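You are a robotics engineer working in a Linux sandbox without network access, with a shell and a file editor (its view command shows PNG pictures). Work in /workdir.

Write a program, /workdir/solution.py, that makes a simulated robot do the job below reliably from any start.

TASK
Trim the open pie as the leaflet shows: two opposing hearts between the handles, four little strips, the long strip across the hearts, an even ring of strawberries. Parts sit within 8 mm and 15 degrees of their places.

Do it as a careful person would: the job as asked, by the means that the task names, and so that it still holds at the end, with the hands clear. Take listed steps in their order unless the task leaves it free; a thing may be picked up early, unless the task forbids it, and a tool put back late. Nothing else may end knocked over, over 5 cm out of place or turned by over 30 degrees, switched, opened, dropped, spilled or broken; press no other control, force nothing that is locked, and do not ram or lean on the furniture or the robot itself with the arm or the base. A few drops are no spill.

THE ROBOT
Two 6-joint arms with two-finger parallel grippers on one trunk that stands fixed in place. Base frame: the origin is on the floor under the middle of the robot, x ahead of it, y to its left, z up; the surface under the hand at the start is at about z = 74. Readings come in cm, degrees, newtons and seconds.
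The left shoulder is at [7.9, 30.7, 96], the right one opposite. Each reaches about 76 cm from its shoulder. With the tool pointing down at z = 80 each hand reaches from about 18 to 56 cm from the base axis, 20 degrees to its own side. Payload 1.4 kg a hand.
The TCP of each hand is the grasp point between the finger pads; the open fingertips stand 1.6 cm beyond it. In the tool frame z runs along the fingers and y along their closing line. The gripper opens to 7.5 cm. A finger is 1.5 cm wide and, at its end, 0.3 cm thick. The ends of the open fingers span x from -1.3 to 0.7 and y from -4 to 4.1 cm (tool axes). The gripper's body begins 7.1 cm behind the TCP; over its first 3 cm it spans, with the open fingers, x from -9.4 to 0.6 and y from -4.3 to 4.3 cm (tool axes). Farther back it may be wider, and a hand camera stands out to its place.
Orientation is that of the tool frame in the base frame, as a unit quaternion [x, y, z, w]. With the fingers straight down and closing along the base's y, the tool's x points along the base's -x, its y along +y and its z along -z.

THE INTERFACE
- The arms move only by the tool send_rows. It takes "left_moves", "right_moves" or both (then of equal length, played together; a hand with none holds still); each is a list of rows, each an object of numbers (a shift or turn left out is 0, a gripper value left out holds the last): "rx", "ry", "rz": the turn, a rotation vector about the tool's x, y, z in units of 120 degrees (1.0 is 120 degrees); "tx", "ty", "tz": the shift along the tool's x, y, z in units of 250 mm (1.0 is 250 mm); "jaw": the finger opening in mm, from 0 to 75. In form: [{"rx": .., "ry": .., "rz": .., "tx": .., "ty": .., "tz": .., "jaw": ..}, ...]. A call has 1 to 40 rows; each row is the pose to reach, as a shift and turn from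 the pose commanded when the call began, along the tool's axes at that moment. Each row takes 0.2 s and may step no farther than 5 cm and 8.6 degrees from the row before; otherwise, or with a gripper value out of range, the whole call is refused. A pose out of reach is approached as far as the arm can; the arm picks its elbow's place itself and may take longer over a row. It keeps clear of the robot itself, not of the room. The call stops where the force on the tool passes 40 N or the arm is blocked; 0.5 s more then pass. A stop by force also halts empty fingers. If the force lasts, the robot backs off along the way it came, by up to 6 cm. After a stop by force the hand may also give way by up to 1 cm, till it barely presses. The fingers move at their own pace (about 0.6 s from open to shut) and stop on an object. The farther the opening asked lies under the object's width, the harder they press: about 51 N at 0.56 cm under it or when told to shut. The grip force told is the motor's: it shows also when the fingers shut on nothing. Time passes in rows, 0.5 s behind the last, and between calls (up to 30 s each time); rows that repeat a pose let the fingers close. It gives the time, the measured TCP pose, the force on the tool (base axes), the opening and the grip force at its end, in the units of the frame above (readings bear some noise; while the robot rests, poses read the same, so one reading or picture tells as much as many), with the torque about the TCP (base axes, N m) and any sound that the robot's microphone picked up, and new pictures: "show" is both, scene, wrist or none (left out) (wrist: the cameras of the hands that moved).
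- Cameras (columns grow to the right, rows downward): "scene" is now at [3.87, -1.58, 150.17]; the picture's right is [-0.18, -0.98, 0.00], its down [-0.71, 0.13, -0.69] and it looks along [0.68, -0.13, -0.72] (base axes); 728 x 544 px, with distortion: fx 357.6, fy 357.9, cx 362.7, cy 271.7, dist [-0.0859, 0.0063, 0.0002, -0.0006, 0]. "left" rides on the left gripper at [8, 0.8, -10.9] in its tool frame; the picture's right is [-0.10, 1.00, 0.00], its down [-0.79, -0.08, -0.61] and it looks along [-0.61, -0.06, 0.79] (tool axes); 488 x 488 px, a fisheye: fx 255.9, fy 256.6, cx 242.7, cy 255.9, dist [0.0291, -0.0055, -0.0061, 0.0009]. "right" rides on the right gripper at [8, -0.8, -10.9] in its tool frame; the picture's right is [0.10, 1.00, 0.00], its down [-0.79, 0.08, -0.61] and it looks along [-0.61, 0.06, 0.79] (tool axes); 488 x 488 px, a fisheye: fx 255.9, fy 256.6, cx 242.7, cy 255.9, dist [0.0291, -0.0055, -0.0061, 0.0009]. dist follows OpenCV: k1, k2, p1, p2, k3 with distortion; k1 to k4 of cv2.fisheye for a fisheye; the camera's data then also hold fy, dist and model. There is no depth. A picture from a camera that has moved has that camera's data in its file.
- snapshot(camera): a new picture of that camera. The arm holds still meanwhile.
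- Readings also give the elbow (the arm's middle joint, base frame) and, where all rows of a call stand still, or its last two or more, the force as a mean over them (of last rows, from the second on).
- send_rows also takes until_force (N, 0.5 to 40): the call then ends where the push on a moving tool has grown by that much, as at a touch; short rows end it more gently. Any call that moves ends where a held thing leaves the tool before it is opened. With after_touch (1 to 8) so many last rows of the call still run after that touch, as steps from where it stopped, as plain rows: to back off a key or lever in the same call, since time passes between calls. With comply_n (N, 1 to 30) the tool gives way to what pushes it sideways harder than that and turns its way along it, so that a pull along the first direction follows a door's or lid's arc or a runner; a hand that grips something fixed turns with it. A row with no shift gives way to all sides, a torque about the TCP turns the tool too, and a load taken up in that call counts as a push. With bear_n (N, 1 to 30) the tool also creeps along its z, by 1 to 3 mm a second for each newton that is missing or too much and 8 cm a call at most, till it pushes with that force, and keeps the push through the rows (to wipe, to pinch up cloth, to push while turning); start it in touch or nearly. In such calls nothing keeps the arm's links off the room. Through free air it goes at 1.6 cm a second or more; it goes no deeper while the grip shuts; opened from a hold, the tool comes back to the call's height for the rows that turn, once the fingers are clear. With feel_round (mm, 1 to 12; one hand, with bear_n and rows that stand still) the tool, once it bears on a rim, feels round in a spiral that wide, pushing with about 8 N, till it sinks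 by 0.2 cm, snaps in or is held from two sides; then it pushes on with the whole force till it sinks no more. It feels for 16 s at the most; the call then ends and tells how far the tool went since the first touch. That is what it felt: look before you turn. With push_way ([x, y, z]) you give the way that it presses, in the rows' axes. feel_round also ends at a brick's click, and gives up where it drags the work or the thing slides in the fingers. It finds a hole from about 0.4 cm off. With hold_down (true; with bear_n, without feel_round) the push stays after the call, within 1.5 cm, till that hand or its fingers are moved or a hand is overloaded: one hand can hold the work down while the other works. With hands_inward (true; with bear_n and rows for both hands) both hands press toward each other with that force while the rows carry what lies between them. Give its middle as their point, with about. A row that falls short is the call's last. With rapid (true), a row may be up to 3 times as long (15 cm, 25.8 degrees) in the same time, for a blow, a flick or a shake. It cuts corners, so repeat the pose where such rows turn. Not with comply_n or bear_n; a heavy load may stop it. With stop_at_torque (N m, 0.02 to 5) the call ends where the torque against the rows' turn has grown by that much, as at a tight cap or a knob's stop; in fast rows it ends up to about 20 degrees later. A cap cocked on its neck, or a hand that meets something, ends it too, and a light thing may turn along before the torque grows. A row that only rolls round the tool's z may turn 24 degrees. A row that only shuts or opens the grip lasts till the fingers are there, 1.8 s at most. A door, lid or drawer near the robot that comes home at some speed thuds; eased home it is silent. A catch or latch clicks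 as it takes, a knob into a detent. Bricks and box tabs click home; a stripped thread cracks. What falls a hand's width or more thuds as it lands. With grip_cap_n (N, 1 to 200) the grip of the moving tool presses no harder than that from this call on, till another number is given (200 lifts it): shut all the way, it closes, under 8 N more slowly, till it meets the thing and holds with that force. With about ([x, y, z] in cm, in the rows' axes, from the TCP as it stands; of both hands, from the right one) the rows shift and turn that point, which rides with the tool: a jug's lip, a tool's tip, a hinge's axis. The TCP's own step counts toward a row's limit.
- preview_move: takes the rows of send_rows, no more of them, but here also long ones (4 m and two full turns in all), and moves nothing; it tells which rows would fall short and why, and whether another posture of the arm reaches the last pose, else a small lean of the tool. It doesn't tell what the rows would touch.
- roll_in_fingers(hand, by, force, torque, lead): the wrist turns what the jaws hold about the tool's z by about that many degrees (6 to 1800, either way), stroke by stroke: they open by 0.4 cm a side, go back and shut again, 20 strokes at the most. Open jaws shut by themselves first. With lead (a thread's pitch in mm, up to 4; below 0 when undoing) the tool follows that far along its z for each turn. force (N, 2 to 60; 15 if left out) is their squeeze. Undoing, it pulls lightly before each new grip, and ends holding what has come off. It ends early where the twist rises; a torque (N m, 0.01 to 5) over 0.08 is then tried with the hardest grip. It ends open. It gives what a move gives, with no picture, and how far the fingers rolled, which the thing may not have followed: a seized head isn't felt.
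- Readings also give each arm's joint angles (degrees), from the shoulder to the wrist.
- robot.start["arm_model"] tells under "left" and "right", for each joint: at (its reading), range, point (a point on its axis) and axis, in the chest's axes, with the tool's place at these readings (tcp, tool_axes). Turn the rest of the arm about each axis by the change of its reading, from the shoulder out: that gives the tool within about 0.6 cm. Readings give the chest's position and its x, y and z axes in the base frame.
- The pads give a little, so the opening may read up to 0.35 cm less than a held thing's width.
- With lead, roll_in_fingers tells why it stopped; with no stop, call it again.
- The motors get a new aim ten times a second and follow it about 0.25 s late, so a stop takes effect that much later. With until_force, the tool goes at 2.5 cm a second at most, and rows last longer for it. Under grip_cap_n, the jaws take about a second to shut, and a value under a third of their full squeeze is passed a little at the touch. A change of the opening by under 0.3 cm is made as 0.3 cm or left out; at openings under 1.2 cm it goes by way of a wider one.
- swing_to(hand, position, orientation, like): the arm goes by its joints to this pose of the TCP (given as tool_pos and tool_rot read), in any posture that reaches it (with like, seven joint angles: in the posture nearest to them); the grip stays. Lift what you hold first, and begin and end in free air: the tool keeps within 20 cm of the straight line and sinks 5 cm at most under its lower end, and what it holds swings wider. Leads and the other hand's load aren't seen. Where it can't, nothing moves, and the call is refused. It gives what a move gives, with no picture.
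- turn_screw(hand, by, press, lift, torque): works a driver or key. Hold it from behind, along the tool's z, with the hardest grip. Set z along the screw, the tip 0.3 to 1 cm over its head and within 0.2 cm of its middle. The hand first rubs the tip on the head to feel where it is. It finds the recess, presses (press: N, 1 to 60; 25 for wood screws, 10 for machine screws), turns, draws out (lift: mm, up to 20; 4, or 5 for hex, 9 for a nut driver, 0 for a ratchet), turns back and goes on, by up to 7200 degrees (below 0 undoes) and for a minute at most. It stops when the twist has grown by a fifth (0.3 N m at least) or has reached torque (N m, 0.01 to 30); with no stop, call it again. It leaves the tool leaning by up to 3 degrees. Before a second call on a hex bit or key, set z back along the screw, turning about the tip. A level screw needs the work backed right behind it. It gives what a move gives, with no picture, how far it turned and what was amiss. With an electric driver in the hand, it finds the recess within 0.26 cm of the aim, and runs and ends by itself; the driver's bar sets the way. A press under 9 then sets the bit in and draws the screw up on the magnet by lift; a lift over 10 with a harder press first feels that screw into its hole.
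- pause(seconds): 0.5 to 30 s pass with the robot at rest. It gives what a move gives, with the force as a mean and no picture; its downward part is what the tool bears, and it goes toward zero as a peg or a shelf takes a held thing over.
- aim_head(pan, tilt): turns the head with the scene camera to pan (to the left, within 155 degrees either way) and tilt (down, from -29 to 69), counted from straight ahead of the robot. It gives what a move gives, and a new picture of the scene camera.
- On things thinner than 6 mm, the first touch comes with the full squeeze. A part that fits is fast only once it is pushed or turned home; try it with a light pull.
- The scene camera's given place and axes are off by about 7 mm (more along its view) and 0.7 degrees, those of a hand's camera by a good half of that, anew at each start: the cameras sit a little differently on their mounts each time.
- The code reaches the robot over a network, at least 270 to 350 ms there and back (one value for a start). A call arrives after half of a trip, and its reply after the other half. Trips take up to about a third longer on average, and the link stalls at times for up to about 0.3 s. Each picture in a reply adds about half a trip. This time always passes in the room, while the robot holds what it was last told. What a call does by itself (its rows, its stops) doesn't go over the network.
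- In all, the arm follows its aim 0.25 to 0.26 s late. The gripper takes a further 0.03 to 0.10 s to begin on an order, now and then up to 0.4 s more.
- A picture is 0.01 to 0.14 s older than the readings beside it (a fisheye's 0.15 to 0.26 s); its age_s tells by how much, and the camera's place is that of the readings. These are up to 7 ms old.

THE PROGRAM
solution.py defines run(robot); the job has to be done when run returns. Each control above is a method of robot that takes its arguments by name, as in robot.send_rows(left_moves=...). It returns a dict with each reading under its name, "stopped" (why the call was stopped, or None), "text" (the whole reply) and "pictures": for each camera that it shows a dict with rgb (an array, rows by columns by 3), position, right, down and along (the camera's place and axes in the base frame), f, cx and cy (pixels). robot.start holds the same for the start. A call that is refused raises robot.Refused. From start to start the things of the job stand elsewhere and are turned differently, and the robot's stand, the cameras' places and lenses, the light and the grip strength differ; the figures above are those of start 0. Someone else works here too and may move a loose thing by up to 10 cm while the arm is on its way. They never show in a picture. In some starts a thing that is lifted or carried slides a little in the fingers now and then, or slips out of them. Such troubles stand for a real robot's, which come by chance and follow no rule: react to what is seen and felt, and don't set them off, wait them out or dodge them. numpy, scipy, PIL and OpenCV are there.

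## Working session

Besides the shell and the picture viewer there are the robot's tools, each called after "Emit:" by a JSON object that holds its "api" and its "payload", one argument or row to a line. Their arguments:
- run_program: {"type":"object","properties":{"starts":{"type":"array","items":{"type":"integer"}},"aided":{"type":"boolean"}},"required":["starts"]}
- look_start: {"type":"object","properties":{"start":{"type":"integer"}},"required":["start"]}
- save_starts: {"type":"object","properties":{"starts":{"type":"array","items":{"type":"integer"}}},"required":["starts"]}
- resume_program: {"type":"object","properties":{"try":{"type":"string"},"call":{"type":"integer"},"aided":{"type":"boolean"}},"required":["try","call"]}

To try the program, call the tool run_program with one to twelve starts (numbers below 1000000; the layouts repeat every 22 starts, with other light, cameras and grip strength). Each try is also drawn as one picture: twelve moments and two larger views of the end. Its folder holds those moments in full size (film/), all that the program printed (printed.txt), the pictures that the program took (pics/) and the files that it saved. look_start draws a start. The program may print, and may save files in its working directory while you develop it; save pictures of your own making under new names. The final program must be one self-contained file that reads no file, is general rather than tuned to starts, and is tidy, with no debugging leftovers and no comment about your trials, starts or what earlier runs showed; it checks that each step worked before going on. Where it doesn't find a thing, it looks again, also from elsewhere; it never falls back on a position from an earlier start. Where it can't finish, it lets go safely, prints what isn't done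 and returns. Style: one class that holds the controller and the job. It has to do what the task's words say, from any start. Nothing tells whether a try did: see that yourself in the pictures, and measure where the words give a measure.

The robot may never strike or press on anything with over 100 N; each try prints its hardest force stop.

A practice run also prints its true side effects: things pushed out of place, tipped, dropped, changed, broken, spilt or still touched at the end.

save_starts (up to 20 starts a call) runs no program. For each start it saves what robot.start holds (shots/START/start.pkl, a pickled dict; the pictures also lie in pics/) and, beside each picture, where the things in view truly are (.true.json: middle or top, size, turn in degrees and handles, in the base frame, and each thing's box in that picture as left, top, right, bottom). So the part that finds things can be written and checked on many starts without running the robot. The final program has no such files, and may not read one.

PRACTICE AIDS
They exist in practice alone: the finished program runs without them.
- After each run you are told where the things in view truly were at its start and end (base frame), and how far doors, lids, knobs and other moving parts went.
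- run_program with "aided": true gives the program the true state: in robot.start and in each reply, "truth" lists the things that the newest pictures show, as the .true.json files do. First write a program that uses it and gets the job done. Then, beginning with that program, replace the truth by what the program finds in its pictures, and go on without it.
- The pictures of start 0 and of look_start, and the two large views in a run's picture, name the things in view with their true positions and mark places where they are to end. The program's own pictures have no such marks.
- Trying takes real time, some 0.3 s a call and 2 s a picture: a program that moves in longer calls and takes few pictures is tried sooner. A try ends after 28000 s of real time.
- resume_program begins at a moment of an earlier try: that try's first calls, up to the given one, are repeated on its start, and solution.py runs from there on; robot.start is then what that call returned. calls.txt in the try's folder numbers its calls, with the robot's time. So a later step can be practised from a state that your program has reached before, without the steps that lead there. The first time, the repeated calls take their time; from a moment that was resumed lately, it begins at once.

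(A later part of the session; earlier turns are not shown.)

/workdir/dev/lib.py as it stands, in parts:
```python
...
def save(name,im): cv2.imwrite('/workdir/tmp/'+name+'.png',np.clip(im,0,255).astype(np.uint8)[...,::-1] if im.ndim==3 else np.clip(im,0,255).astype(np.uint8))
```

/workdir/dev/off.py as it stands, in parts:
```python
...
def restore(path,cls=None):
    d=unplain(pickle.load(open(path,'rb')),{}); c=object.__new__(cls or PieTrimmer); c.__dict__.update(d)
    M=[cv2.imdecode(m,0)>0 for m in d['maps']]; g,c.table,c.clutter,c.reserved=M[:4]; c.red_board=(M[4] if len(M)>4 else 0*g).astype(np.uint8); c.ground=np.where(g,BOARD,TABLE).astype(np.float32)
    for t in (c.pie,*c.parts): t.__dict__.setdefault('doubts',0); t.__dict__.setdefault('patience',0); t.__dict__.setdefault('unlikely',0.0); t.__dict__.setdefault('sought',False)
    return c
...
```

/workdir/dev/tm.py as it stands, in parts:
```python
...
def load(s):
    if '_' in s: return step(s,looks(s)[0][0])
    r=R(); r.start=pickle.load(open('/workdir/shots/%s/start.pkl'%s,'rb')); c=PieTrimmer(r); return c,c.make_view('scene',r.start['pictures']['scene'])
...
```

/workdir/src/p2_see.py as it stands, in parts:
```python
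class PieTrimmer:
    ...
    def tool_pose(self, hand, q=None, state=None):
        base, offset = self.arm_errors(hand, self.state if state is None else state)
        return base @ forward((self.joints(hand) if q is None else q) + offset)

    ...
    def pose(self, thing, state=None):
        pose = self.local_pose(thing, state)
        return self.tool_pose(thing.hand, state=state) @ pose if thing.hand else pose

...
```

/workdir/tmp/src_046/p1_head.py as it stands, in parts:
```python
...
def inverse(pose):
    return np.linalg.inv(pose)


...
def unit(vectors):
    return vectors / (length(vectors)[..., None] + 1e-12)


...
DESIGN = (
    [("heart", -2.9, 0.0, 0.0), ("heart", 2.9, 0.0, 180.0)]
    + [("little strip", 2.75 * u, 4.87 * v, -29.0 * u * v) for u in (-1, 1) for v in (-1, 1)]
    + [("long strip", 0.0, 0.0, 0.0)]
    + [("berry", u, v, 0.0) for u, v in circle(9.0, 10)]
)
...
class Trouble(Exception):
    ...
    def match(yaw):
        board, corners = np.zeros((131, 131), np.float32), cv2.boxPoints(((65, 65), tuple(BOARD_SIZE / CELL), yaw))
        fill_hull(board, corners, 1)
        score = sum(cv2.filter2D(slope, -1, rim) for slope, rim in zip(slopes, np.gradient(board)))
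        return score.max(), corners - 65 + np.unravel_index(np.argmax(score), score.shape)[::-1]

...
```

Emit:
{"api": "run_program", "payload": {
  "starts": [112,113,114,115,116,117,118,119,120,121,127,137]
}}

```text
start 112: the program ran to its end; ended at 1130 s after 412 calls; force stops 0; side effects: none; picture: runs/048_start112/film.png
truly, at the start (base frame, cm): thick pastry heart middle [54.9, 43.1, 75.2], turned -112.0 degrees; thick pastry heart middle [51.2, 35.6, 75.2], turned -98.0 degrees; little pastry strip middle [46.0, 48.5, 75.2], turned -20.0 degrees; little pastry strip middle [44.7, 44.0, 75.2], turned -12.0 degrees; little pastry strip middle [43.4, 39.5, 75.2], turned -20.0 degrees; little pastry strip middle [42.0, 35.0, 75.2], turned -12.0 degrees; long pastry strip middle [44.1, 29.1, 75.2], turned -14.0 degrees; hulled strawberry middle [70.2, -23.6, 75.7], turned 51.0 degrees; hulled strawberry middle [58.3, -16.9, 76.5], turned -105.0 degrees; hulled strawberry middle [44.3, -8.1, 75.7], turned 87.0 degrees; hulled strawberry middle [39.7, -28.5, 75.7], turned 177.0 degrees; hulled strawberry middle [72.0, -18.4, 75.7], turned -178.0 degrees; hulled strawberry middle [57.6, -47.6, 75.7], turned 7.0 degrees; hulled strawberry middle [43.4, -38.9, 75.7], turned -131.0 degrees; hulled strawberry middle [33.4, -22.1, 75.7], turned 68.0 degrees; hulled strawberry middle [50.3, -17.1, 76.5], turned 162.0 degrees
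truly, at the end (base frame, cm): thick pastry heart middle [59.7, 8.1, 78.7], turned -88.0 degrees; thick pastry heart middle [59.8, 2.5, 78.7], turned 92.0 degrees; little pastry strip middle [54.9, 7.8, 78.7], turned -118.0 degrees; little pastry strip middle [55.0, 2.4, 78.7], turned -59.0 degrees; little pastry strip middle [64.2, 8.2, 78.7], turned -60.0 degrees; little pastry strip middle [64.6, 2.7, 78.7], turned -117.0 degrees; long pastry strip middle [59.8, 5.1, 79.5], turned -88.0 degrees; hulled strawberry middle [51.1, 2.2, 80.0], turned 52.0 degrees; hulled strawberry middle [68.3, 2.8, 80.0], turned -118.0 degrees; hulled strawberry middle [64.6, 12.5, 80.0], turned 13.0 degrees; hulled strawberry middle [59.2, 14.1, 80.0], turned 164.0 degrees; hulled strawberry middle [51.3, 7.5, 80.0], turned 152.0 degrees; hulled strawberry middle [54.2, 12.3, 80.0], turned 83.0 degrees; hulled strawberry middle [54.7, -2.2, 80.0], turned -85.0 degrees; hulled strawberry middle [68.1, 8.4, 80.0], turned 115.0 degrees; hulled strawberry middle [65.2, -1.8, 80.0], turned 163.0 degrees
Trouble: a heart is not where it was
The pie is trimmed.
TRUE? own max miss 0.34 pie [59.85  4.44] 90.9 home [61.02  4.2  74.01]
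real 994 s, cpu 42 s

start 113: the program ran to its end; ended at 1127 s after 423 calls; force stops 0; side effects: none; picture: runs/048_start113/film.png
truly, at the start (base frame, cm): thick pastry heart middle [57.8, 35.4, 75.2], turned -117.0 degrees; thick pastry heart middle [55.0, 27.5, 75.2], turned -101.0 degrees; little pastry strip middle [50.5, 40.6, 75.2], turned -23.0 degrees; little pastry strip middle [48.9, 36.2, 75.2], turned -15.0 degrees; little pastry strip middle [47.4, 31.7, 75.2], turned -23.0 degrees; little pastry strip middle [45.8, 27.3, 75.2], turned -15.0 degrees; long pastry strip middle [45.5, 20.7, 75.2], turned 133.0 degrees; hulled strawberry middle [52.1, -44.5, 76.5], turned -139.0 degrees; hulled strawberry middle [71.8, -39.6, 75.7], turned 129.0 degrees; hulled strawberry middle [64.5, -40.4, 76.5], turned -166.0 degrees; hulled strawberry middle [72.3, -29.7, 75.7], turned -141.0 degrees; hulled strawberry middle [28.1, -29.7, 75.7], turned -14.0 degrees; hulled strawberry middle [49.7, -51.3, 75.7], turned -38.0 degrees; hulled strawberry middle [38.8, -46.8, 75.7], turned -65.0 degrees; hulled strawberry middle [61.2, -33.6, 76.5], turned -80.0 degrees; hulled strawberry middle [35.5, -38.4, 75.7], turned -142.0 degrees
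truly, at the end (base frame, cm): thick pastry heart middle [59.4, -2.0, 78.7], turned -89.0 degrees; thick pastry heart middle [59.2, -7.9, 78.7], turned 91.0 degrees; little pastry strip middle [54.6, -2.4, 78.7], turned -118.0 degrees; little pastry strip middle [54.7, -8.0, 78.7], turned -59.0 degrees; little pastry strip middle [64.5, -7.6, 78.7], turned -118.0 degrees; little pastry strip middle [64.2, -2.0, 78.7], turned -60.0 degrees; long pastry strip middle [59.3, -5.0, 79.5], turned 92.0 degrees; hulled strawberry middle [68.0, -7.4, 80.0], turned -138.0 degrees; hulled strawberry middle [50.3, -2.2, 80.0], turned 129.0 degrees; hulled strawberry middle [54.2, -12.3, 80.0], turned -121.0 degrees; hulled strawberry middle [54.0, 2.4, 80.0], turned 174.0 degrees; hulled strawberry middle [59.7, -14.0, 80.0], turned -104.0 degrees; hulled strawberry middle [59.1, 4.0, 80.0], turned 52.0 degrees; hulled strawberry middle [64.6, 2.4, 80.0], turned -5.0 degrees; hulled strawberry middle [67.8, -1.9, 80.0], turned -3.0 degrees; hulled strawberry middle [64.9, -12.1, 80.0], turned 159.0 degrees
The pie is trimmed.
TRUE? own max miss 0.57 pie [60.04 -4.92] 90.8 home [61.45 -4.97 74.01]
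real 995 s, cpu 42 s

start 114: the program ran to its end; ended at 1177 s after 443 calls; force stops 0; side effects: none; picture: runs/048_start114/film.png
truly, at the start (base frame, cm): thick pastry heart middle [63.2, 25.5, 75.2], turned -111.0 degrees; thick pastry heart middle [62.4, 15.6, 75.2], turned 71.0 degrees; little pastry strip middle [55.3, 29.9, 75.2], turned -17.0 degrees; little pastry strip middle [54.3, 25.3, 75.2], turned -9.0 degrees; little pastry strip middle [53.2, 20.7, 75.2], turned -17.0 degrees; little pastry strip middle [52.2, 16.1, 75.2], turned -9.0 degrees; long pastry strip middle [54.6, 10.5, 75.2], turned -11.0 degrees; hulled strawberry middle [51.2, -57.4, 76.5], turned 70.0 degrees; hulled strawberry middle [71.4, -38.2, 75.7], turned -154.0 degrees; hulled strawberry middle [43.8, -51.9, 75.2], turned -111.0 degrees; hulled strawberry middle [38.5, -65.3, 75.7], turned -141.0 degrees; hulled strawberry middle [58.8, -49.2, 76.5], turned -29.0 degrees; hulled strawberry middle [76.6, -40.5, 75.7], turned 167.0 degrees; hulled strawberry middle [43.9, -19.8, 75.7], turned 120.0 degrees; hulled strawberry middle [64.0, -64.2, 75.7], turned -142.0 degrees; hulled strawberry middle [36.9, -46.4, 75.7], turned 12.0 degrees
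truly, at the end (base frame, cm): thick pastry heart middle [59.8, -12.1, 78.7], turned -87.0 degrees; thick pastry heart middle [59.8, -18.0, 78.7], turned 90.0 degrees; little pastry strip middle [54.9, -12.2, 78.7], turned -119.0 degrees; little pastry strip middle [54.9, -17.8, 78.7], turned -61.0 degrees; little pastry strip middle [64.5, -17.8, 78.7], turned -119.0 degrees; little pastry strip middle [64.7, -12.3, 78.7], turned -61.0 degrees; long pastry strip middle [59.8, -15.2, 79.5], turned -90.0 degrees; hulled strawberry middle [59.6, -24.2, 80.0], turned 145.0 degrees; hulled strawberry middle [54.5, -7.6, 80.0], turned -155.0 degrees; hulled strawberry middle [51.2, -12.4, 80.0], turned 99.0 degrees; hulled strawberry middle [65.1, -22.4, 80.0], turned 173.0 degrees; hulled strawberry middle [59.7, -6.0, 80.0], turned -75.0 degrees; hulled strawberry middle [51.2, -17.7, 80.0], turned 173.0 degrees; hulled strawberry middle [68.7, -12.1, 80.0], turned 120.0 degrees; hulled strawberry middle [54.4, -22.3, 80.0], turned -66.0 degrees; hulled strawberry middle [65.0, -7.6, 80.0], turned 132.0 degrees
The pie is trimmed.
TRUE? own max miss 0.35 pie [ 60.65 -15.3 ] 89.6 home [ 61.8  -15.47  74.02]
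real 1042 s, cpu 42 s

start 115: the program ran to its end; ended at 945 s after 359 calls; force stops 0; side effects: none; picture: runs/048_start115/film.png
truly, at the start (base frame, cm): thick pastry heart middle [48.6, 7.5, 75.2], turned 11.0 degrees; thick pastry heart middle [44.6, -1.0, 75.2], turned 46.0 degrees; little pastry strip middle [39.4, 11.7, 75.2], turned -13.0 degrees; little pastry strip middle [38.7, 7.1, 75.2], turned -5.0 degrees; little pastry strip middle [37.9, 2.4, 75.2], turned -13.0 degrees; little pastry strip middle [37.1, -2.2, 75.2], turned -5.0 degrees; long pastry strip middle [38.7, -9.4, 75.2], turned -13.0 degrees; hulled strawberry middle [55.0, -69.5, 76.5], turned -40.0 degrees; hulled strawberry middle [64.1, -60.5, 75.7], turned 109.0 degrees; hulled strawberry middle [26.5, -46.2, 75.7], turned -25.0 degrees; hulled strawberry middle [44.4, -78.7, 75.7], turned 143.0 degrees; hulled strawberry middle [64.6, -77.1, 75.7], turned -73.0 degrees; hulled strawberry middle [73.1, -50.6, 75.7], turned -103.0 degrees; hulled strawberry middle [24.8, -59.4, 75.7], turned 127.0 degrees; hulled strawberry middle [56.2, -60.9, 76.5], turned -114.0 degrees; hulled strawberry middle [37.7, -39.3, 75.7], turned 112.0 degrees
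truly, at the end (base frame, cm): thick pastry heart middle [55.9, -33.0, 78.7], turned 90.0 degrees; thick pastry heart middle [55.9, -27.0, 78.7], turned -90.0 degrees; little pastry strip middle [60.9, -32.8, 78.7], turned -119.0 degrees; little pastry strip middle [51.1, -27.3, 78.7], turned -119.0 degrees; little pastry strip middle [51.2, -32.8, 78.7], turned -60.0 degrees; little pastry strip middle [60.9, -27.3, 78.7], turned -60.0 degrees; long pastry strip middle [56.1, -30.0, 79.5], turned -90.0 degrees; hulled strawberry middle [50.5, -37.2, 80.0], turned 35.0 degrees; hulled strawberry middle [50.6, -22.6, 80.0], turned 109.0 degrees; hulled strawberry middle [55.7, -39.0, 80.0], turned -115.0 degrees; hulled strawberry middle [55.7, -20.9, 80.0], turned 132.0 degrees; hulled strawberry middle [47.1, -32.8, 80.0], turned -27.0 degrees; hulled strawberry middle [47.7, -27.3, 80.0], turned -135.0 degrees; hulled strawberry middle [61.3, -22.8, 80.0], turned -143.0 degrees; hulled strawberry middle [64.5, -32.8, 80.0], turned -84.0 degrees; hulled strawberry middle [64.5, -27.1, 80.0], turned 173.0 degrees
Trouble: a berry did not come nearer
The pie is trimmed.
TRUE? own max miss 0.36 pie [ 57.42 -29.05] 90.1 home None
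real 886 s, cpu 37 s

start 116: the program ran to its end; ended at 1099 s after 394 calls; force stops 0; side effects: none; picture: runs/048_start116/film.png
truly, at the start (base frame, cm): thick pastry heart middle [57.4, 37.6, 75.2], turned -157.0 degrees; thick pastry heart middle [58.3, 28.4, 75.2], turned -87.0 degrees; little pastry strip middle [50.6, 39.9, 75.2], turned -9.0 degrees; little pastry strip middle [50.2, 35.2, 75.2], turned -1.0 degrees; little pastry strip middle [48.2, 32.1, 75.2], turned 0.0 degrees; little pastry strip middle [49.4, 25.9, 75.2], turned -1.0 degrees; long pastry strip middle [52.6, 20.6, 75.2], turned -3.0 degrees; hulled strawberry middle [53.9, -52.8, 75.7], turned 118.0 degrees; hulled strawberry middle [30.2, -37.5, 75.7], turned 61.0 degrees; hulled strawberry middle [32.5, -18.3, 75.7], turned -9.0 degrees; hulled strawberry middle [52.4, -42.4, 76.5], turned 147.0 degrees; hulled strawberry middle [76.8, -32.5, 75.7], turned -138.0 degrees; hulled strawberry middle [77.5, -26.8, 75.7], turned -138.0 degrees; hulled strawberry middle [65.1, -27.6, 76.5], turned -54.0 degrees; hulled strawberry middle [39.9, -19.5, 75.7], turned -160.0 degrees; hulled strawberry middle [71.1, -36.5, 75.7], turned 151.0 degrees
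truly, at the end (base frame, cm): thick pastry heart middle [59.6, -7.9, 78.7], turned 91.0 degrees; thick pastry heart middle [59.6, -2.0, 78.7], turned -89.0 degrees; little pastry strip middle [64.5, -2.1, 78.7], turned -59.0 degrees; little pastry strip middle [54.7, -2.2, 78.7], turned -118.0 degrees; little pastry strip middle [54.9, -7.8, 78.7], turned 121.0 degrees; little pastry strip middle [64.4, -7.4, 78.7], turned 62.0 degrees; long pastry strip middle [59.7, -5.0, 79.5], turned -88.0 degrees; hulled strawberry middle [54.5, -12.3, 80.0], turned 179.0 degrees; hulled strawberry middle [65.1, -12.2, 80.0], turned 2.0 degrees; hulled strawberry middle [60.0, -13.9, 80.0], turned -9.0 degrees; hulled strawberry middle [68.3, -7.5, 80.0], turned 179.0 degrees; hulled strawberry middle [50.7, -2.2, 80.0], turned -167.0 degrees; hulled strawberry middle [51.2, -8.0, 80.0], turned -168.0 degrees; hulled strawberry middle [64.6, 2.4, 80.0], turned -24.0 degrees; hulled strawberry middle [68.1, -1.9, 80.0], turned -53.0 degrees; hulled strawberry middle [54.1, 2.1, 80.0], turned 107.0 degrees
The pie is trimmed.
TRUE? own max miss 0.40 pie [60.63 -4.79] 91.2 home [61.9  -4.97 74.01]
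real 980 s, cpu 42 s

start 117: the program ran to its end; ended at 1111 s after 398 calls; force stops 0; side effects: none; picture: runs/048_start117/film.png
truly, at the start (base frame, cm): thick pastry heart middle [57.1, 29.7, 75.2], turned -47.0 degrees; thick pastry heart middle [54.3, 22.6, 75.2], turned -88.0 degrees; little pastry strip middle [46.9, 34.4, 75.2], turned -10.0 degrees; little pastry strip middle [46.4, 29.7, 75.2], turned -2.0 degrees; little pastry strip middle [44.6, 25.4, 75.2], turned 141.0 degrees; little pastry strip middle [45.3, 20.4, 75.2], turned -2.0 degrees; long pastry strip middle [48.4, 15.0, 75.2], turned -4.0 degrees; hulled strawberry middle [67.3, -51.7, 75.7], turned 14.0 degrees; hulled strawberry middle [77.7, -37.9, 75.7], turned -135.0 degrees; hulled strawberry middle [32.0, -52.6, 75.7], turned 6.0 degrees; hulled strawberry middle [74.4, -29.2, 75.7], turned 15.0 degrees; hulled strawberry middle [41.2, -51.6, 75.7], turned -8.0 degrees; hulled strawberry middle [57.6, -61.3, 75.7], turned -56.0 degrees; hulled strawberry middle [58.5, -30.0, 76.5], turned 92.0 degrees; hulled strawberry middle [49.4, -49.9, 76.5], turned 47.0 degrees; hulled strawberry middle [54.1, -35.7, 76.5], turned -156.0 degrees
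truly, at the end (base frame, cm): thick pastry heart middle [59.5, -13.3, 78.7], turned 90.0 degrees; thick pastry heart middle [59.1, -7.3, 78.7], turned -89.0 degrees; little pastry strip middle [54.5, -7.8, 78.7], turned -119.0 degrees; little pastry strip middle [54.5, -13.3, 78.7], turned -61.0 degrees; little pastry strip middle [64.2, -13.2, 78.7], turned 61.0 degrees; little pastry strip middle [64.3, -7.8, 78.7], turned -60.0 degrees; long pastry strip middle [59.4, -10.5, 79.5], turned -90.0 degrees; hulled strawberry middle [54.2, -17.7, 80.0], turned 73.0 degrees; hulled strawberry middle [50.6, -13.1, 80.0], turned -103.0 degrees; hulled strawberry middle [59.1, -1.5, 80.0], turned 172.0 degrees; hulled strawberry middle [51.0, -8.0, 80.0], turned -16.0 degrees; hulled strawberry middle [64.7, -17.8, 80.0], turned -39.0 degrees; hulled strawberry middle [54.1, -3.4, 80.0], turned -56.0 degrees; hulled strawberry middle [67.9, -7.6, 80.0], turned 122.0 degrees; hulled strawberry middle [59.5, -19.4, 80.0], turned 134.0 degrees; hulled strawberry middle [67.9, -13.3, 80.0], turned 114.0 degrees
The pie is trimmed.
TRUE? own max miss 0.38 pie [ 59.43 -10.36] 89.6 home [60.86 -9.98 74.01]
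real 1009 s, cpu 40 s

start 118: the program ran to its end; ended at 780 s after 301 calls; force stops 0; side effects: none; picture: runs/048_start118/film.png
truly, at the start (base frame, cm): thick pastry heart middle [43.6, 2.9, 75.2], turned -124.0 degrees; thick pastry heart middle [39.9, -4.7, 75.2], turned -108.0 degrees; little pastry strip middle [37.6, 9.9, 75.2], turned -103.0 degrees; little pastry strip middle [34.8, 4.7, 75.2], turned -22.0 degrees; little pastry strip middle [32.8, 0.4, 75.2], turned -30.0 degrees; little pastry strip middle [30.7, -3.8, 75.2], turned -22.0 degrees; long pastry strip middle [31.8, -9.9, 75.2], turned -24.0 degrees; hulled strawberry middle [34.7, -44.8, 75.7], turned 77.0 degrees; hulled strawberry middle [33.7, -80.7, 75.7], turned 85.0 degrees; hulled strawberry middle [55.4, -54.4, 76.5], turned -61.0 degrees; hulled strawberry middle [26.7, -59.6, 75.7], turned -106.0 degrees; hulled strawberry middle [28.2, -34.6, 75.7], turned 51.0 degrees; hulled strawberry middle [61.2, -58.7, 75.7], turned 133.0 degrees; hulled strawberry middle [53.7, -74.5, 76.5], turned -28.0 degrees; hulled strawberry middle [28.8, -66.3, 75.7], turned 120.0 degrees; hulled strawberry middle [39.2, -57.8, 76.5], turned -96.0 degrees
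truly, at the end (base frame, cm): thick pastry heart middle [50.9, -37.9, 78.7], turned 90.0 degrees; thick pastry heart middle [51.0, -32.1, 78.7], turned -90.0 degrees; little pastry strip middle [46.1, -37.7, 78.7], turned 118.0 degrees; little pastry strip middle [46.1, -32.2, 78.7], turned -118.0 degrees; little pastry strip middle [55.8, -37.8, 78.7], turned -117.0 degrees; little pastry strip middle [55.9, -32.2, 78.7], turned -61.0 degrees; long pastry strip middle [50.9, -35.0, 79.5], turned -90.0 degrees; hulled strawberry middle [59.7, -32.0, 80.0], turned 137.0 degrees; hulled strawberry middle [45.5, -27.7, 80.0], turned 114.0 degrees; hulled strawberry middle [59.3, -37.7, 80.0], turned -89.0 degrees; hulled strawberry middle [56.4, -42.3, 80.0], turned -122.0 degrees; hulled strawberry middle [51.0, -25.9, 80.0], turned -160.0 degrees; hulled strawberry middle [45.8, -42.3, 80.0], turned 177.0 degrees; hulled strawberry middle [42.3, -37.7, 80.0], turned 30.0 degrees; hulled strawberry middle [51.0, -44.1, 80.0], turned 74.0 degrees; hulled strawberry middle [56.3, -27.6, 80.0], turned 40.0 degrees
The pie is trimmed.
TRUE? own max miss 0.29 pie [ 51.34 -34.59] 89.5 home None
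real 761 s, cpu 39 s

start 119: the program ran to its end; ended at 1339 s after 499 calls; force stops 0; side effects: none; picture: runs/048_start119/film.png
truly, at the start (base frame, cm): thick pastry heart middle [62.0, 24.7, 75.2], turned -44.0 degrees; thick pastry heart middle [60.8, 15.6, 75.2], turned -79.0 degrees; little pastry strip middle [51.5, 25.9, 75.2], turned -1.0 degrees; little pastry strip middle [51.8, 21.3, 75.2], turned 7.0 degrees; little pastry strip middle [52.1, 16.6, 75.2], turned -1.0 degrees; little pastry strip middle [52.4, 11.9, 75.2], turned 7.0 degrees; long pastry strip middle [56.3, 7.1, 75.2], turned 5.0 degrees; hulled strawberry middle [51.6, -46.4, 76.5], turned -52.0 degrees; hulled strawberry middle [40.9, -40.5, 75.7], turned -170.0 degrees; hulled strawberry middle [38.1, -20.7, 75.7], turned 27.0 degrees; hulled strawberry middle [71.2, -55.3, 75.7], turned 48.0 degrees; hulled strawberry middle [79.3, -40.0, 75.7], turned -17.0 degrees; hulled strawberry middle [40.9, -29.6, 75.7], turned -18.0 degrees; hulled strawberry middle [61.3, -56.4, 76.5], turned -58.0 degrees; hulled strawberry middle [37.6, -58.4, 75.7], turned -76.0 degrees; hulled strawberry middle [43.5, -51.6, 75.2], turned -84.0 degrees
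truly, at the end (base frame, cm): thick pastry heart middle [59.6, -17.6, 78.7], turned 91.0 degrees; thick pastry heart middle [59.5, -11.7, 78.7], turned -87.0 degrees; little pastry strip middle [54.6, -12.0, 78.7], turned 63.0 degrees; little pastry strip middle [54.8, -17.7, 78.7], turned -60.0 degrees; little pastry strip middle [64.4, -11.8, 78.7], turned -60.0 degrees; little pastry strip middle [64.6, -17.3, 78.7], turned 63.0 degrees; long pastry strip middle [59.6, -14.6, 79.5], turned -88.0 degrees; hulled strawberry middle [59.8, -23.9, 80.0], turned 129.0 degrees; hulled strawberry middle [68.2, -17.2, 80.0], turned -169.0 degrees; hulled strawberry middle [68.0, -11.6, 80.0], turned 61.0 degrees; hulled strawberry middle [51.0, -12.2, 80.0], turned 154.0 degrees; hulled strawberry middle [51.1, -17.4, 80.0], turned -59.0 degrees; hulled strawberry middle [65.0, -21.8, 80.0], turned -105.0 degrees; hulled strawberry middle [54.3, -22.1, 80.0], turned 4.0 degrees; hulled strawberry middle [64.5, -7.2, 80.0], turned 46.0 degrees; hulled strawberry middle [53.9, -7.5, 80.0], turned -1.0 degrees
Trouble: a heart is not where it was
The pie is trimmed.
TRUE? own max miss 0.30 pie [ 60.26 -13.97] 91.7 home [ 61.76 -14.54  74.02]
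real 1152 s, cpu 48 s

start 120: the program ran to its end; ended at 1513 s after 559 calls; force stops 0; side effects: none; picture: runs/048_start120/film.png
truly, at the start (base frame, cm): thick pastry heart middle [55.4, 30.2, 75.2], turned -78.0 degrees; thick pastry heart middle [58.4, 22.4, 75.2], turned -62.0 degrees; little pastry strip middle [44.6, 30.6, 75.2], turned -54.0 degrees; little pastry strip middle [46.2, 25.2, 75.2], turned -75.0 degrees; little pastry strip middle [49.7, 20.8, 75.2], turned 16.0 degrees; little pastry strip middle [51.4, 16.3, 75.2], turned 24.0 degrees; long pastry strip middle [56.5, 12.9, 75.2], turned 22.0 degrees; hulled strawberry middle [75.5, -51.5, 75.7], turned 89.0 degrees; hulled strawberry middle [59.7, -60.2, 75.7], turned -48.0 degrees; hulled strawberry middle [78.3, -35.3, 75.7], turned 171.0 degrees; hulled strawberry middle [44.2, -39.7, 75.7], turned 23.0 degrees; hulled strawberry middle [43.9, -47.0, 75.7], turned 147.0 degrees; hulled strawberry middle [49.8, -6.4, 75.7], turned 87.0 degrees; hulled strawberry middle [65.5, -32.2, 76.5], turned 72.0 degrees; hulled strawberry middle [39.3, -21.3, 75.7], turned 168.0 degrees; hulled strawberry middle [46.7, -14.3, 75.7], turned 18.0 degrees
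truly, at the end (base frame, cm): thick pastry heart middle [64.3, -13.5, 78.7], turned 84.0 degrees; thick pastry heart middle [65.0, -7.9, 78.7], turned -97.0 degrees; little pastry strip middle [59.6, -12.9, 78.7], turned -68.0 degrees; little pastry strip middle [60.2, -7.5, 78.7], turned -125.0 degrees; little pastry strip middle [69.1, -14.1, 78.7], turned 54.0 degrees; little pastry strip middle [69.9, -8.5, 78.7], turned -68.0 degrees; long pastry strip middle [64.5, -10.6, 79.5], turned -97.0 degrees; hulled strawberry middle [55.9, -12.6, 80.0], turned -142.0 degrees; hulled strawberry middle [60.2, -2.8, 80.0], turned -55.0 degrees; hulled strawberry middle [56.5, -7.0, 80.0], turned -122.0 degrees; hulled strawberry middle [70.8, -4.2, 80.0], turned 30.0 degrees; hulled strawberry middle [65.7, -1.6, 80.0], turned -70.0 degrees; hulled strawberry middle [69.1, -18.4, 80.0], turned -145.0 degrees; hulled strawberry middle [63.4, -19.6, 80.0], turned 125.0 degrees; hulled strawberry middle [72.6, -14.5, 80.0], turned 70.0 degrees; hulled strawberry middle [73.6, -9.0, 80.0], turned 9.0 degrees
The pie is trimmed.
TRUE? own max miss 0.29 pie [ 63.97 -10.57] 82.7 home [65.27 -9.96 74.02]
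real 1266 s, cpu 52 s

start 121: the program ran to its end; ended at 1453 s after 551 calls; force stops 0; side effects: none; picture: runs/048_start121/film.png
truly, at the start (base frame, cm): thick pastry heart middle [54.9, 36.0, 75.2], turned -93.0 degrees; thick pastry heart middle [55.7, 27.7, 75.2], turned -77.0 degrees; little pastry strip middle [46.1, 37.7, 75.2], turned 1.0 degrees; little pastry strip middle [46.5, 33.1, 75.2], turned 9.0 degrees; little pastry strip middle [46.9, 28.4, 75.2], turned 1.0 degrees; little pastry strip middle [47.3, 23.7, 75.2], turned 9.0 degrees; long pastry strip middle [51.4, 19.0, 75.2], turned 7.0 degrees; hulled strawberry middle [39.1, -42.9, 75.7], turned -18.0 degrees; hulled strawberry middle [77.0, -25.7, 75.7], turned -34.0 degrees; hulled strawberry middle [54.9, -35.2, 76.5], turned 167.0 degrees; hulled strawberry middle [69.7, -52.0, 75.2], turned 163.0 degrees; hulled strawberry middle [66.8, -32.5, 76.5], turned 36.0 degrees; hulled strawberry middle [55.5, -25.5, 76.5], turned -131.0 degrees; hulled strawberry middle [47.0, -40.6, 75.7], turned 65.0 degrees; hulled strawberry middle [78.6, -32.0, 75.7], turned 24.0 degrees; hulled strawberry middle [59.1, -53.1, 75.7], turned 180.0 degrees
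truly, at the end (base frame, cm): thick pastry heart middle [64.9, -7.7, 78.7], turned 91.0 degrees; thick pastry heart middle [64.6, -1.7, 78.7], turned -89.0 degrees; little pastry strip middle [60.0, -2.2, 78.7], turned -118.0 degrees; little pastry strip middle [60.1, -7.7, 78.7], turned -60.0 degrees; little pastry strip middle [69.7, -2.0, 78.7], turned -59.0 degrees; little pastry strip middle [69.7, -7.3, 78.7], turned 62.0 degrees; long pastry strip middle [64.8, -4.7, 79.5], turned -89.0 degrees; hulled strawberry middle [65.2, -13.6, 80.0], turned 58.0 degrees; hulled strawberry middle [59.4, 2.5, 80.0], turned -49.0 degrees; hulled strawberry middle [73.3, -1.4, 80.0], turned -120.0 degrees; hulled strawberry middle [56.3, -2.1, 80.0], turned 0.0 degrees; hulled strawberry middle [64.5, 4.0, 80.0], turned 97.0 degrees; hulled strawberry middle [73.5, -7.3, 80.0], turned -145.0 degrees; hulled strawberry middle [69.9, 2.7, 80.0], turned 80.0 degrees; hulled strawberry middle [55.9, -7.7, 80.0], turned 11.0 degrees; hulled strawberry middle [59.5, -12.1, 80.0], turned -119.0 degrees
Trouble: a little strip is not where it was
The pie is trimmed.
TRUE? own max miss 0.48 pie [65.44 -4.35] 91.2 home [66.42 -4.73 74.01]
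real 1246 s, cpu 53 s

start 127: the program ran to its end; ended at 1123 s after 416 calls; force stops 0; side effects: none; picture: runs/048_start127/film.png
truly, at the start (base frame, cm): thick pastry heart middle [55.3, 34.9, 75.2], turned 143.0 degrees; thick pastry heart middle [57.4, 26.3, 75.2], turned 176.0 degrees; little pastry strip middle [47.5, 33.9, 75.2], turned -155.0 degrees; little pastry strip middle [46.4, 30.5, 75.2], turned 8.0 degrees; little pastry strip middle [46.7, 25.8, 75.2], turned 0.0 degrees; little pastry strip middle [48.5, 21.9, 75.2], turned -115.0 degrees; long pastry strip middle [50.9, 16.3, 75.2], turned 6.0 degrees; hulled strawberry middle [38.2, -19.0, 75.7], turned -159.0 degrees; hulled strawberry middle [30.3, -30.1, 75.7], turned -128.0 degrees; hulled strawberry middle [47.6, -51.4, 76.5], turned -130.0 degrees; hulled strawberry middle [50.1, -39.3, 76.5], turned -128.0 degrees; hulled strawberry middle [64.3, -51.6, 76.5], turned -133.0 degrees; hulled strawberry middle [58.4, -43.2, 76.5], turned -22.0 degrees; hulled strawberry middle [74.5, -25.7, 75.7], turned -83.0 degrees; hulled strawberry middle [69.4, -28.5, 75.7], turned 162.0 degrees; hulled strawberry middle [71.8, -40.1, 75.7], turned 165.0 degrees
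truly, at the end (base frame, cm): thick pastry heart middle [59.8, -2.6, 78.7], turned -89.0 degrees; thick pastry heart middle [59.8, -8.4, 78.7], turned 90.0 degrees; little pastry strip middle [54.8, -8.2, 78.7], turned 119.0 degrees; little pastry strip middle [55.1, -2.9, 78.7], turned 62.0 degrees; little pastry strip middle [64.7, -3.0, 78.7], turned -62.0 degrees; little pastry strip middle [64.6, -8.3, 78.7], turned -118.0 degrees; long pastry strip middle [59.8, -5.6, 79.5], turned -90.0 degrees; hulled strawberry middle [65.1, 1.7, 80.0], turned 127.0 degrees; hulled strawberry middle [65.1, -12.8, 80.0], turned 157.0 degrees; hulled strawberry middle [59.8, -14.4, 80.0], turned -54.0 degrees; hulled strawberry middle [68.3, -8.3, 80.0], turned -83.0 degrees; hulled strawberry middle [54.3, -12.9, 80.0], turned -87.0 degrees; hulled strawberry middle [59.9, 3.5, 80.0], turned 23.0 degrees; hulled strawberry middle [51.1, -8.3, 80.0], turned -52.0 degrees; hulled strawberry middle [54.4, 1.8, 80.0], turned -108.0 degrees; hulled strawberry middle [50.9, -2.6, 80.0], turned 165.0 degrees
The pie is trimmed.
TRUE? own max miss 0.36 pie [60.09 -5.18] 90.1 home [61.29 -4.76 74.02]
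real 1020 s, cpu 42 s

start 137: the program ran to its end; ended at 896 s after 336 calls; force stops 0; side effects: none; picture: runs/048_start137/film.png
truly, at the start (base frame, cm): thick pastry heart middle [48.6, 7.5, 75.2], turned 11.0 degrees; thick pastry heart middle [44.6, -1.0, 75.2], turned 46.0 degrees; little pastry strip middle [39.4, 11.7, 75.2], turned -13.0 degrees; little pastry strip middle [38.7, 7.1, 75.2], turned -5.0 degrees; little pastry strip middle [37.9, 2.4, 75.2], turned -13.0 degrees; little pastry strip middle [37.1, -2.2, 75.2], turned -5.0 degrees; long pastry strip middle [38.7, -9.3, 75.2], turned -13.0 degrees; hulled strawberry middle [55.0, -69.5, 76.5], turned -40.0 degrees; hulled strawberry middle [64.1, -60.5, 75.7], turned 109.0 degrees; hulled strawberry middle [26.5, -46.2, 75.7], turned -25.0 degrees; hulled strawberry middle [44.4, -78.7, 75.7], turned 143.0 degrees; hulled strawberry middle [64.6, -77.1, 75.7], turned -73.0 degrees; hulled strawberry middle [73.1, -50.6, 75.7], turned -103.0 degrees; hulled strawberry middle [24.9, -59.4, 75.7], turned 127.0 degrees; hulled strawberry middle [56.2, -60.9, 76.5], turned -114.0 degrees; hulled strawberry middle [37.7, -39.3, 75.7], turned 112.0 degrees
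truly, at the end (base frame, cm): thick pastry heart middle [56.1, -27.2, 78.7], turned -88.0 degrees; thick pastry heart middle [55.9, -32.9, 78.7], turned 90.0 degrees; little pastry strip middle [51.0, -27.3, 78.7], turned -119.0 degrees; little pastry strip middle [51.1, -32.8, 78.7], turned -61.0 degrees; little pastry strip middle [60.8, -27.2, 78.7], turned -61.0 degrees; little pastry strip middle [60.7, -32.7, 78.7], turned -119.0 degrees; long pastry strip middle [55.8, -29.8, 79.5], turned -90.0 degrees; hulled strawberry middle [50.6, -37.3, 80.0], turned 35.0 degrees; hulled strawberry middle [50.6, -22.6, 80.0], turned 107.0 degrees; hulled strawberry middle [55.8, -39.0, 80.0], turned -113.0 degrees; hulled strawberry middle [55.8, -21.1, 80.0], turned 132.0 degrees; hulled strawberry middle [47.4, -32.8, 80.0], turned -73.0 degrees; hulled strawberry middle [47.1, -27.0, 80.0], turned -120.0 degrees; hulled strawberry middle [61.3, -22.7, 80.0], turned -156.0 degrees; hulled strawberry middle [64.6, -32.8, 80.0], turned -83.0 degrees; hulled strawberry middle [64.5, -27.1, 80.0], turned 173.0 degrees
Trouble: a berry did not come nearer
The pie is trimmed.
TRUE? own max miss 0.45 pie [ 56.49 -28.56] 90.1 home None
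real 847 s, cpu 37 s
```

```bash
cd /workdir && cat > tmp/bias.py <<'E'
import glob,re,numpy as np,pickle,sys
sys.path.insert(0,'dev')
from off import *
rows=[]
for d in sorted(glob.glob('/workdir/runs/04[78]_*')):
    L=open(d+'/log.txt').read().splitlines(); cur=None
    end=restore(d+'/end.pkl')
    for l in L:
        m=re.match(r'\s*(\d+)\s+[\d.]+ PICK berry(\d+) (\w+) .*tilt (\d+)/(\d+) slant (\S+) w (\S+)',l)
        if m: cur=dict(idx=int(m[2]),hand=m[3],t0=int(m[4]),t1=int(m[5]),w=float(m[7]))
        elif ' PICK ' in l: cur=None
        elif cur and ' settled ' in l: cur['set']=np.array(re.findall(r'-?\d+\.\d*',l.split('settled')[1]),float)
        elif cur and ' PUT berry' in l and ' miss ' in l and ' seen ' in l:
            n=int(l.split()[0]); c=restore(glob.glob('%s/s%03d_*.pkl'%(d,n))[0])
            off=np.array(re.findall(r'-?\d+\.\d*',l.split('off')[1].split('miss')[0]),float)
            T=c.tool_pose(cur['hand']); f=unit(-T[:3,0]*[1,1,0]); s=np.cross([0,0,1],f)
            b=end.parts[cur['idx']]; 
            fin=(inverse(end.pose(end.pie))@end.pose(b))[:2,3]-np.array(DESIGN[b.place][1:3]) if b.place is not None else np.zeros(2)
            P=c.pose(c.pie); fin=P[:3,:2]@fin
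            rows.append((cur['t1'],cur['t0'],off@f,off@s,cur['set']@f,cur['set']@s,cur['set'][2],fin@f,fin@s,cur['w']))
R=np.array(rows); np.save('tmp/bias.npy',R); print(len(R))
for lo,hi in ((0,8),(8,16),(16,24),(24,32),(32,42),(42,60)):
    s=R[(R[:,0]>=lo)&(R[:,0]<hi)]; print(lo,hi,len(s),'mean',s[:,2:9].mean(0).round(2),'sd',s[:,2:9].std(0).round(2))
print('corr fwd',np.corrcoef(R[:,2],R[:,4])[0,1],'side',np.corrcoef(R[:,3],R[:,5])[0,1],'z',np.corrcoef(R[:,2],R[:,6])[0,1])
e=np.hypot(R[:,7],R[:,8]); print('final',np.percentile(e,[50,75,90,95,99,100]).round(2)); e=np.hypot(R[:,2],R[:,3]); print('put',np.percentile(e,[50,75,90,95,99,100]).round(2))
E
python tmp/bias.py
```

```text
240
0 8 36 mean [ 0.   -0.02  0.01  0.02 -0.    0.05  0.01] sd [0.08 0.1  0.06 0.06 0.07 0.1  0.13]
8 16 33 mean [-0.   -0.03  0.01  0.02  0.    0.08 -0.  ] sd [0.14 0.11 0.07 0.08 0.09 0.17 0.12]
16 24 32 mean [-0.08 -0.01 -0.    0.01  0.   -0.02  0.  ] sd [0.1  0.09 0.07 0.07 0.08 0.1  0.12]
24 32 47 mean [-0.11  0.01 -0.01  0.02 -0.02 -0.04  0.02] sd [0.13 0.08 0.08 0.06 0.07 0.15 0.11]
32 42 41 mean [-0.2  -0.02 -0.02  0.01 -0.02 -0.08 -0.  ] sd [0.19 0.11 0.05 0.07 0.08 0.15 0.13]
42 60 51 mean [-0.14 -0.01 -0.03 -0.   -0.03 -0.15 -0.01] sd [0.11 0.09 0.05 0.07 0.09 0.18 0.1 ]
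corr fwd 0.5481454881763173 side 0.6358098625226972 z 0.2977720882388145
final [0.15 0.24 0.34 0.36 0.54 0.57]
put [0.15 0.22 0.31 0.38 0.54 0.64]
```

```bash
cd /workdir && python - <<'E'
import numpy as np
np.set_printoptions(precision=2,suppress=True,linewidth=150)
R=np.load('tmp/bias.npy'); e=np.maximum(np.hypot(R[:,2],R[:,3]),np.hypot(R[:,7],R[:,8]))
print('t1 t0 offF offS setF setS setZ finF finS w'); print(R[e>0.38])
for w in np.unique(R[:,9]):
    s=R[R[:,9]==w]; print(w,len(s),s[:,[0,2,7]].mean(0),s[:,[2,7]].std(0))
E
grep -c "PICK berry.* 80\.0*\] *to\|PICK berry.* 79\.9[0-9]*\] *to" runs/04[78]_*/log.txt | grep -v ":0"
```

```text
t1 t0 offF offS setF setS setZ finF finS w
[[38.   38.   -0.4   0.08 -0.02  0.02  0.09 -0.54  0.1   2.79]
 [34.   34.   -0.57 -0.04 -0.03 -0.   -0.1  -0.03  0.35  2.79]
 [34.   34.   -0.52 -0.03 -0.06 -0.05 -0.09 -0.33 -0.12  2.79]
 [34.   34.   -0.49 -0.11 -0.   -0.01 -0.13 -0.33 -0.12  2.79]
 [34.   35.   -0.52 -0.08 -0.02 -0.05  0.14  0.    0.09  2.79]
 [42.   42.   -0.46  0.02 -0.06  0.05 -0.06 -0.08  0.02  2.79]
 [42.   42.   -0.35 -0.06 -0.01  0.03  0.07 -0.48  0.01  2.79]
 [34.   32.   -0.38  0.02 -0.08  0.01 -0.07 -0.05 -0.01  2.79]
 [14.   14.   -0.38  0.07 -0.12 -0.02 -0.09 -0.33  0.12  2.78]
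 [54.   54.   -0.37 -0.12 -0.   -0.01  0.11 -0.51 -0.08  2.76]
 [30.   30.   -0.42 -0.23 -0.15 -0.05 -0.08  0.13 -0.32  2.79]
 [14.   14.   -0.47  0.07 -0.12  0.06 -0.05 -0.49 -0.01  2.78]
 [50.   50.   -0.3  -0.08 -0.01  0.03 -0.13 -0.57 -0.02  2.79]
 [46.   46.   -0.14  0.03  0.04  0.04  0.12 -0.57 -0.06  2.79]
 [50.   50.   -0.23  0.04 -0.02 -0.03 -0.08 -0.39 -0.07  2.79]
 [38.   38.   -0.49 -0.26  0.05 -0.1  -0.03  0.   -0.07  2.79]
 [26.   26.    0.19  0.1   0.06 -0.03  0.17  0.34  0.19  2.79]
 [50.   50.   -0.16 -0.   -0.   -0.14 -0.03 -0.46 -0.14  2.79]
 [34.   34.   -0.49 -0.04 -0.06  0.01 -0.18 -0.05 -0.06  2.79]
 [34.   34.   -0.64  0.05 -0.08  0.01 -0.12 -0.05 -0.06  2.79]
 [50.   50.   -0.24  0.19 -0.06 -0.03  0.03 -0.42  0.14  2.79]]
2.76 5 [53.2  -0.12 -0.21] [0.14 0.16]
2.78 18 [34.   -0.13 -0.09] [0.15 0.19]
2.79 217 [25.41 -0.09 -0.03] [0.15 0.16]
runs/047_start105/log.txt:3
runs/047_start106/log.txt:2
runs/047_start109/log.txt:1
runs/047_start110/log.txt:1
runs/048_start118/log.txt:1
runs/048_start137/log.txt:2
```

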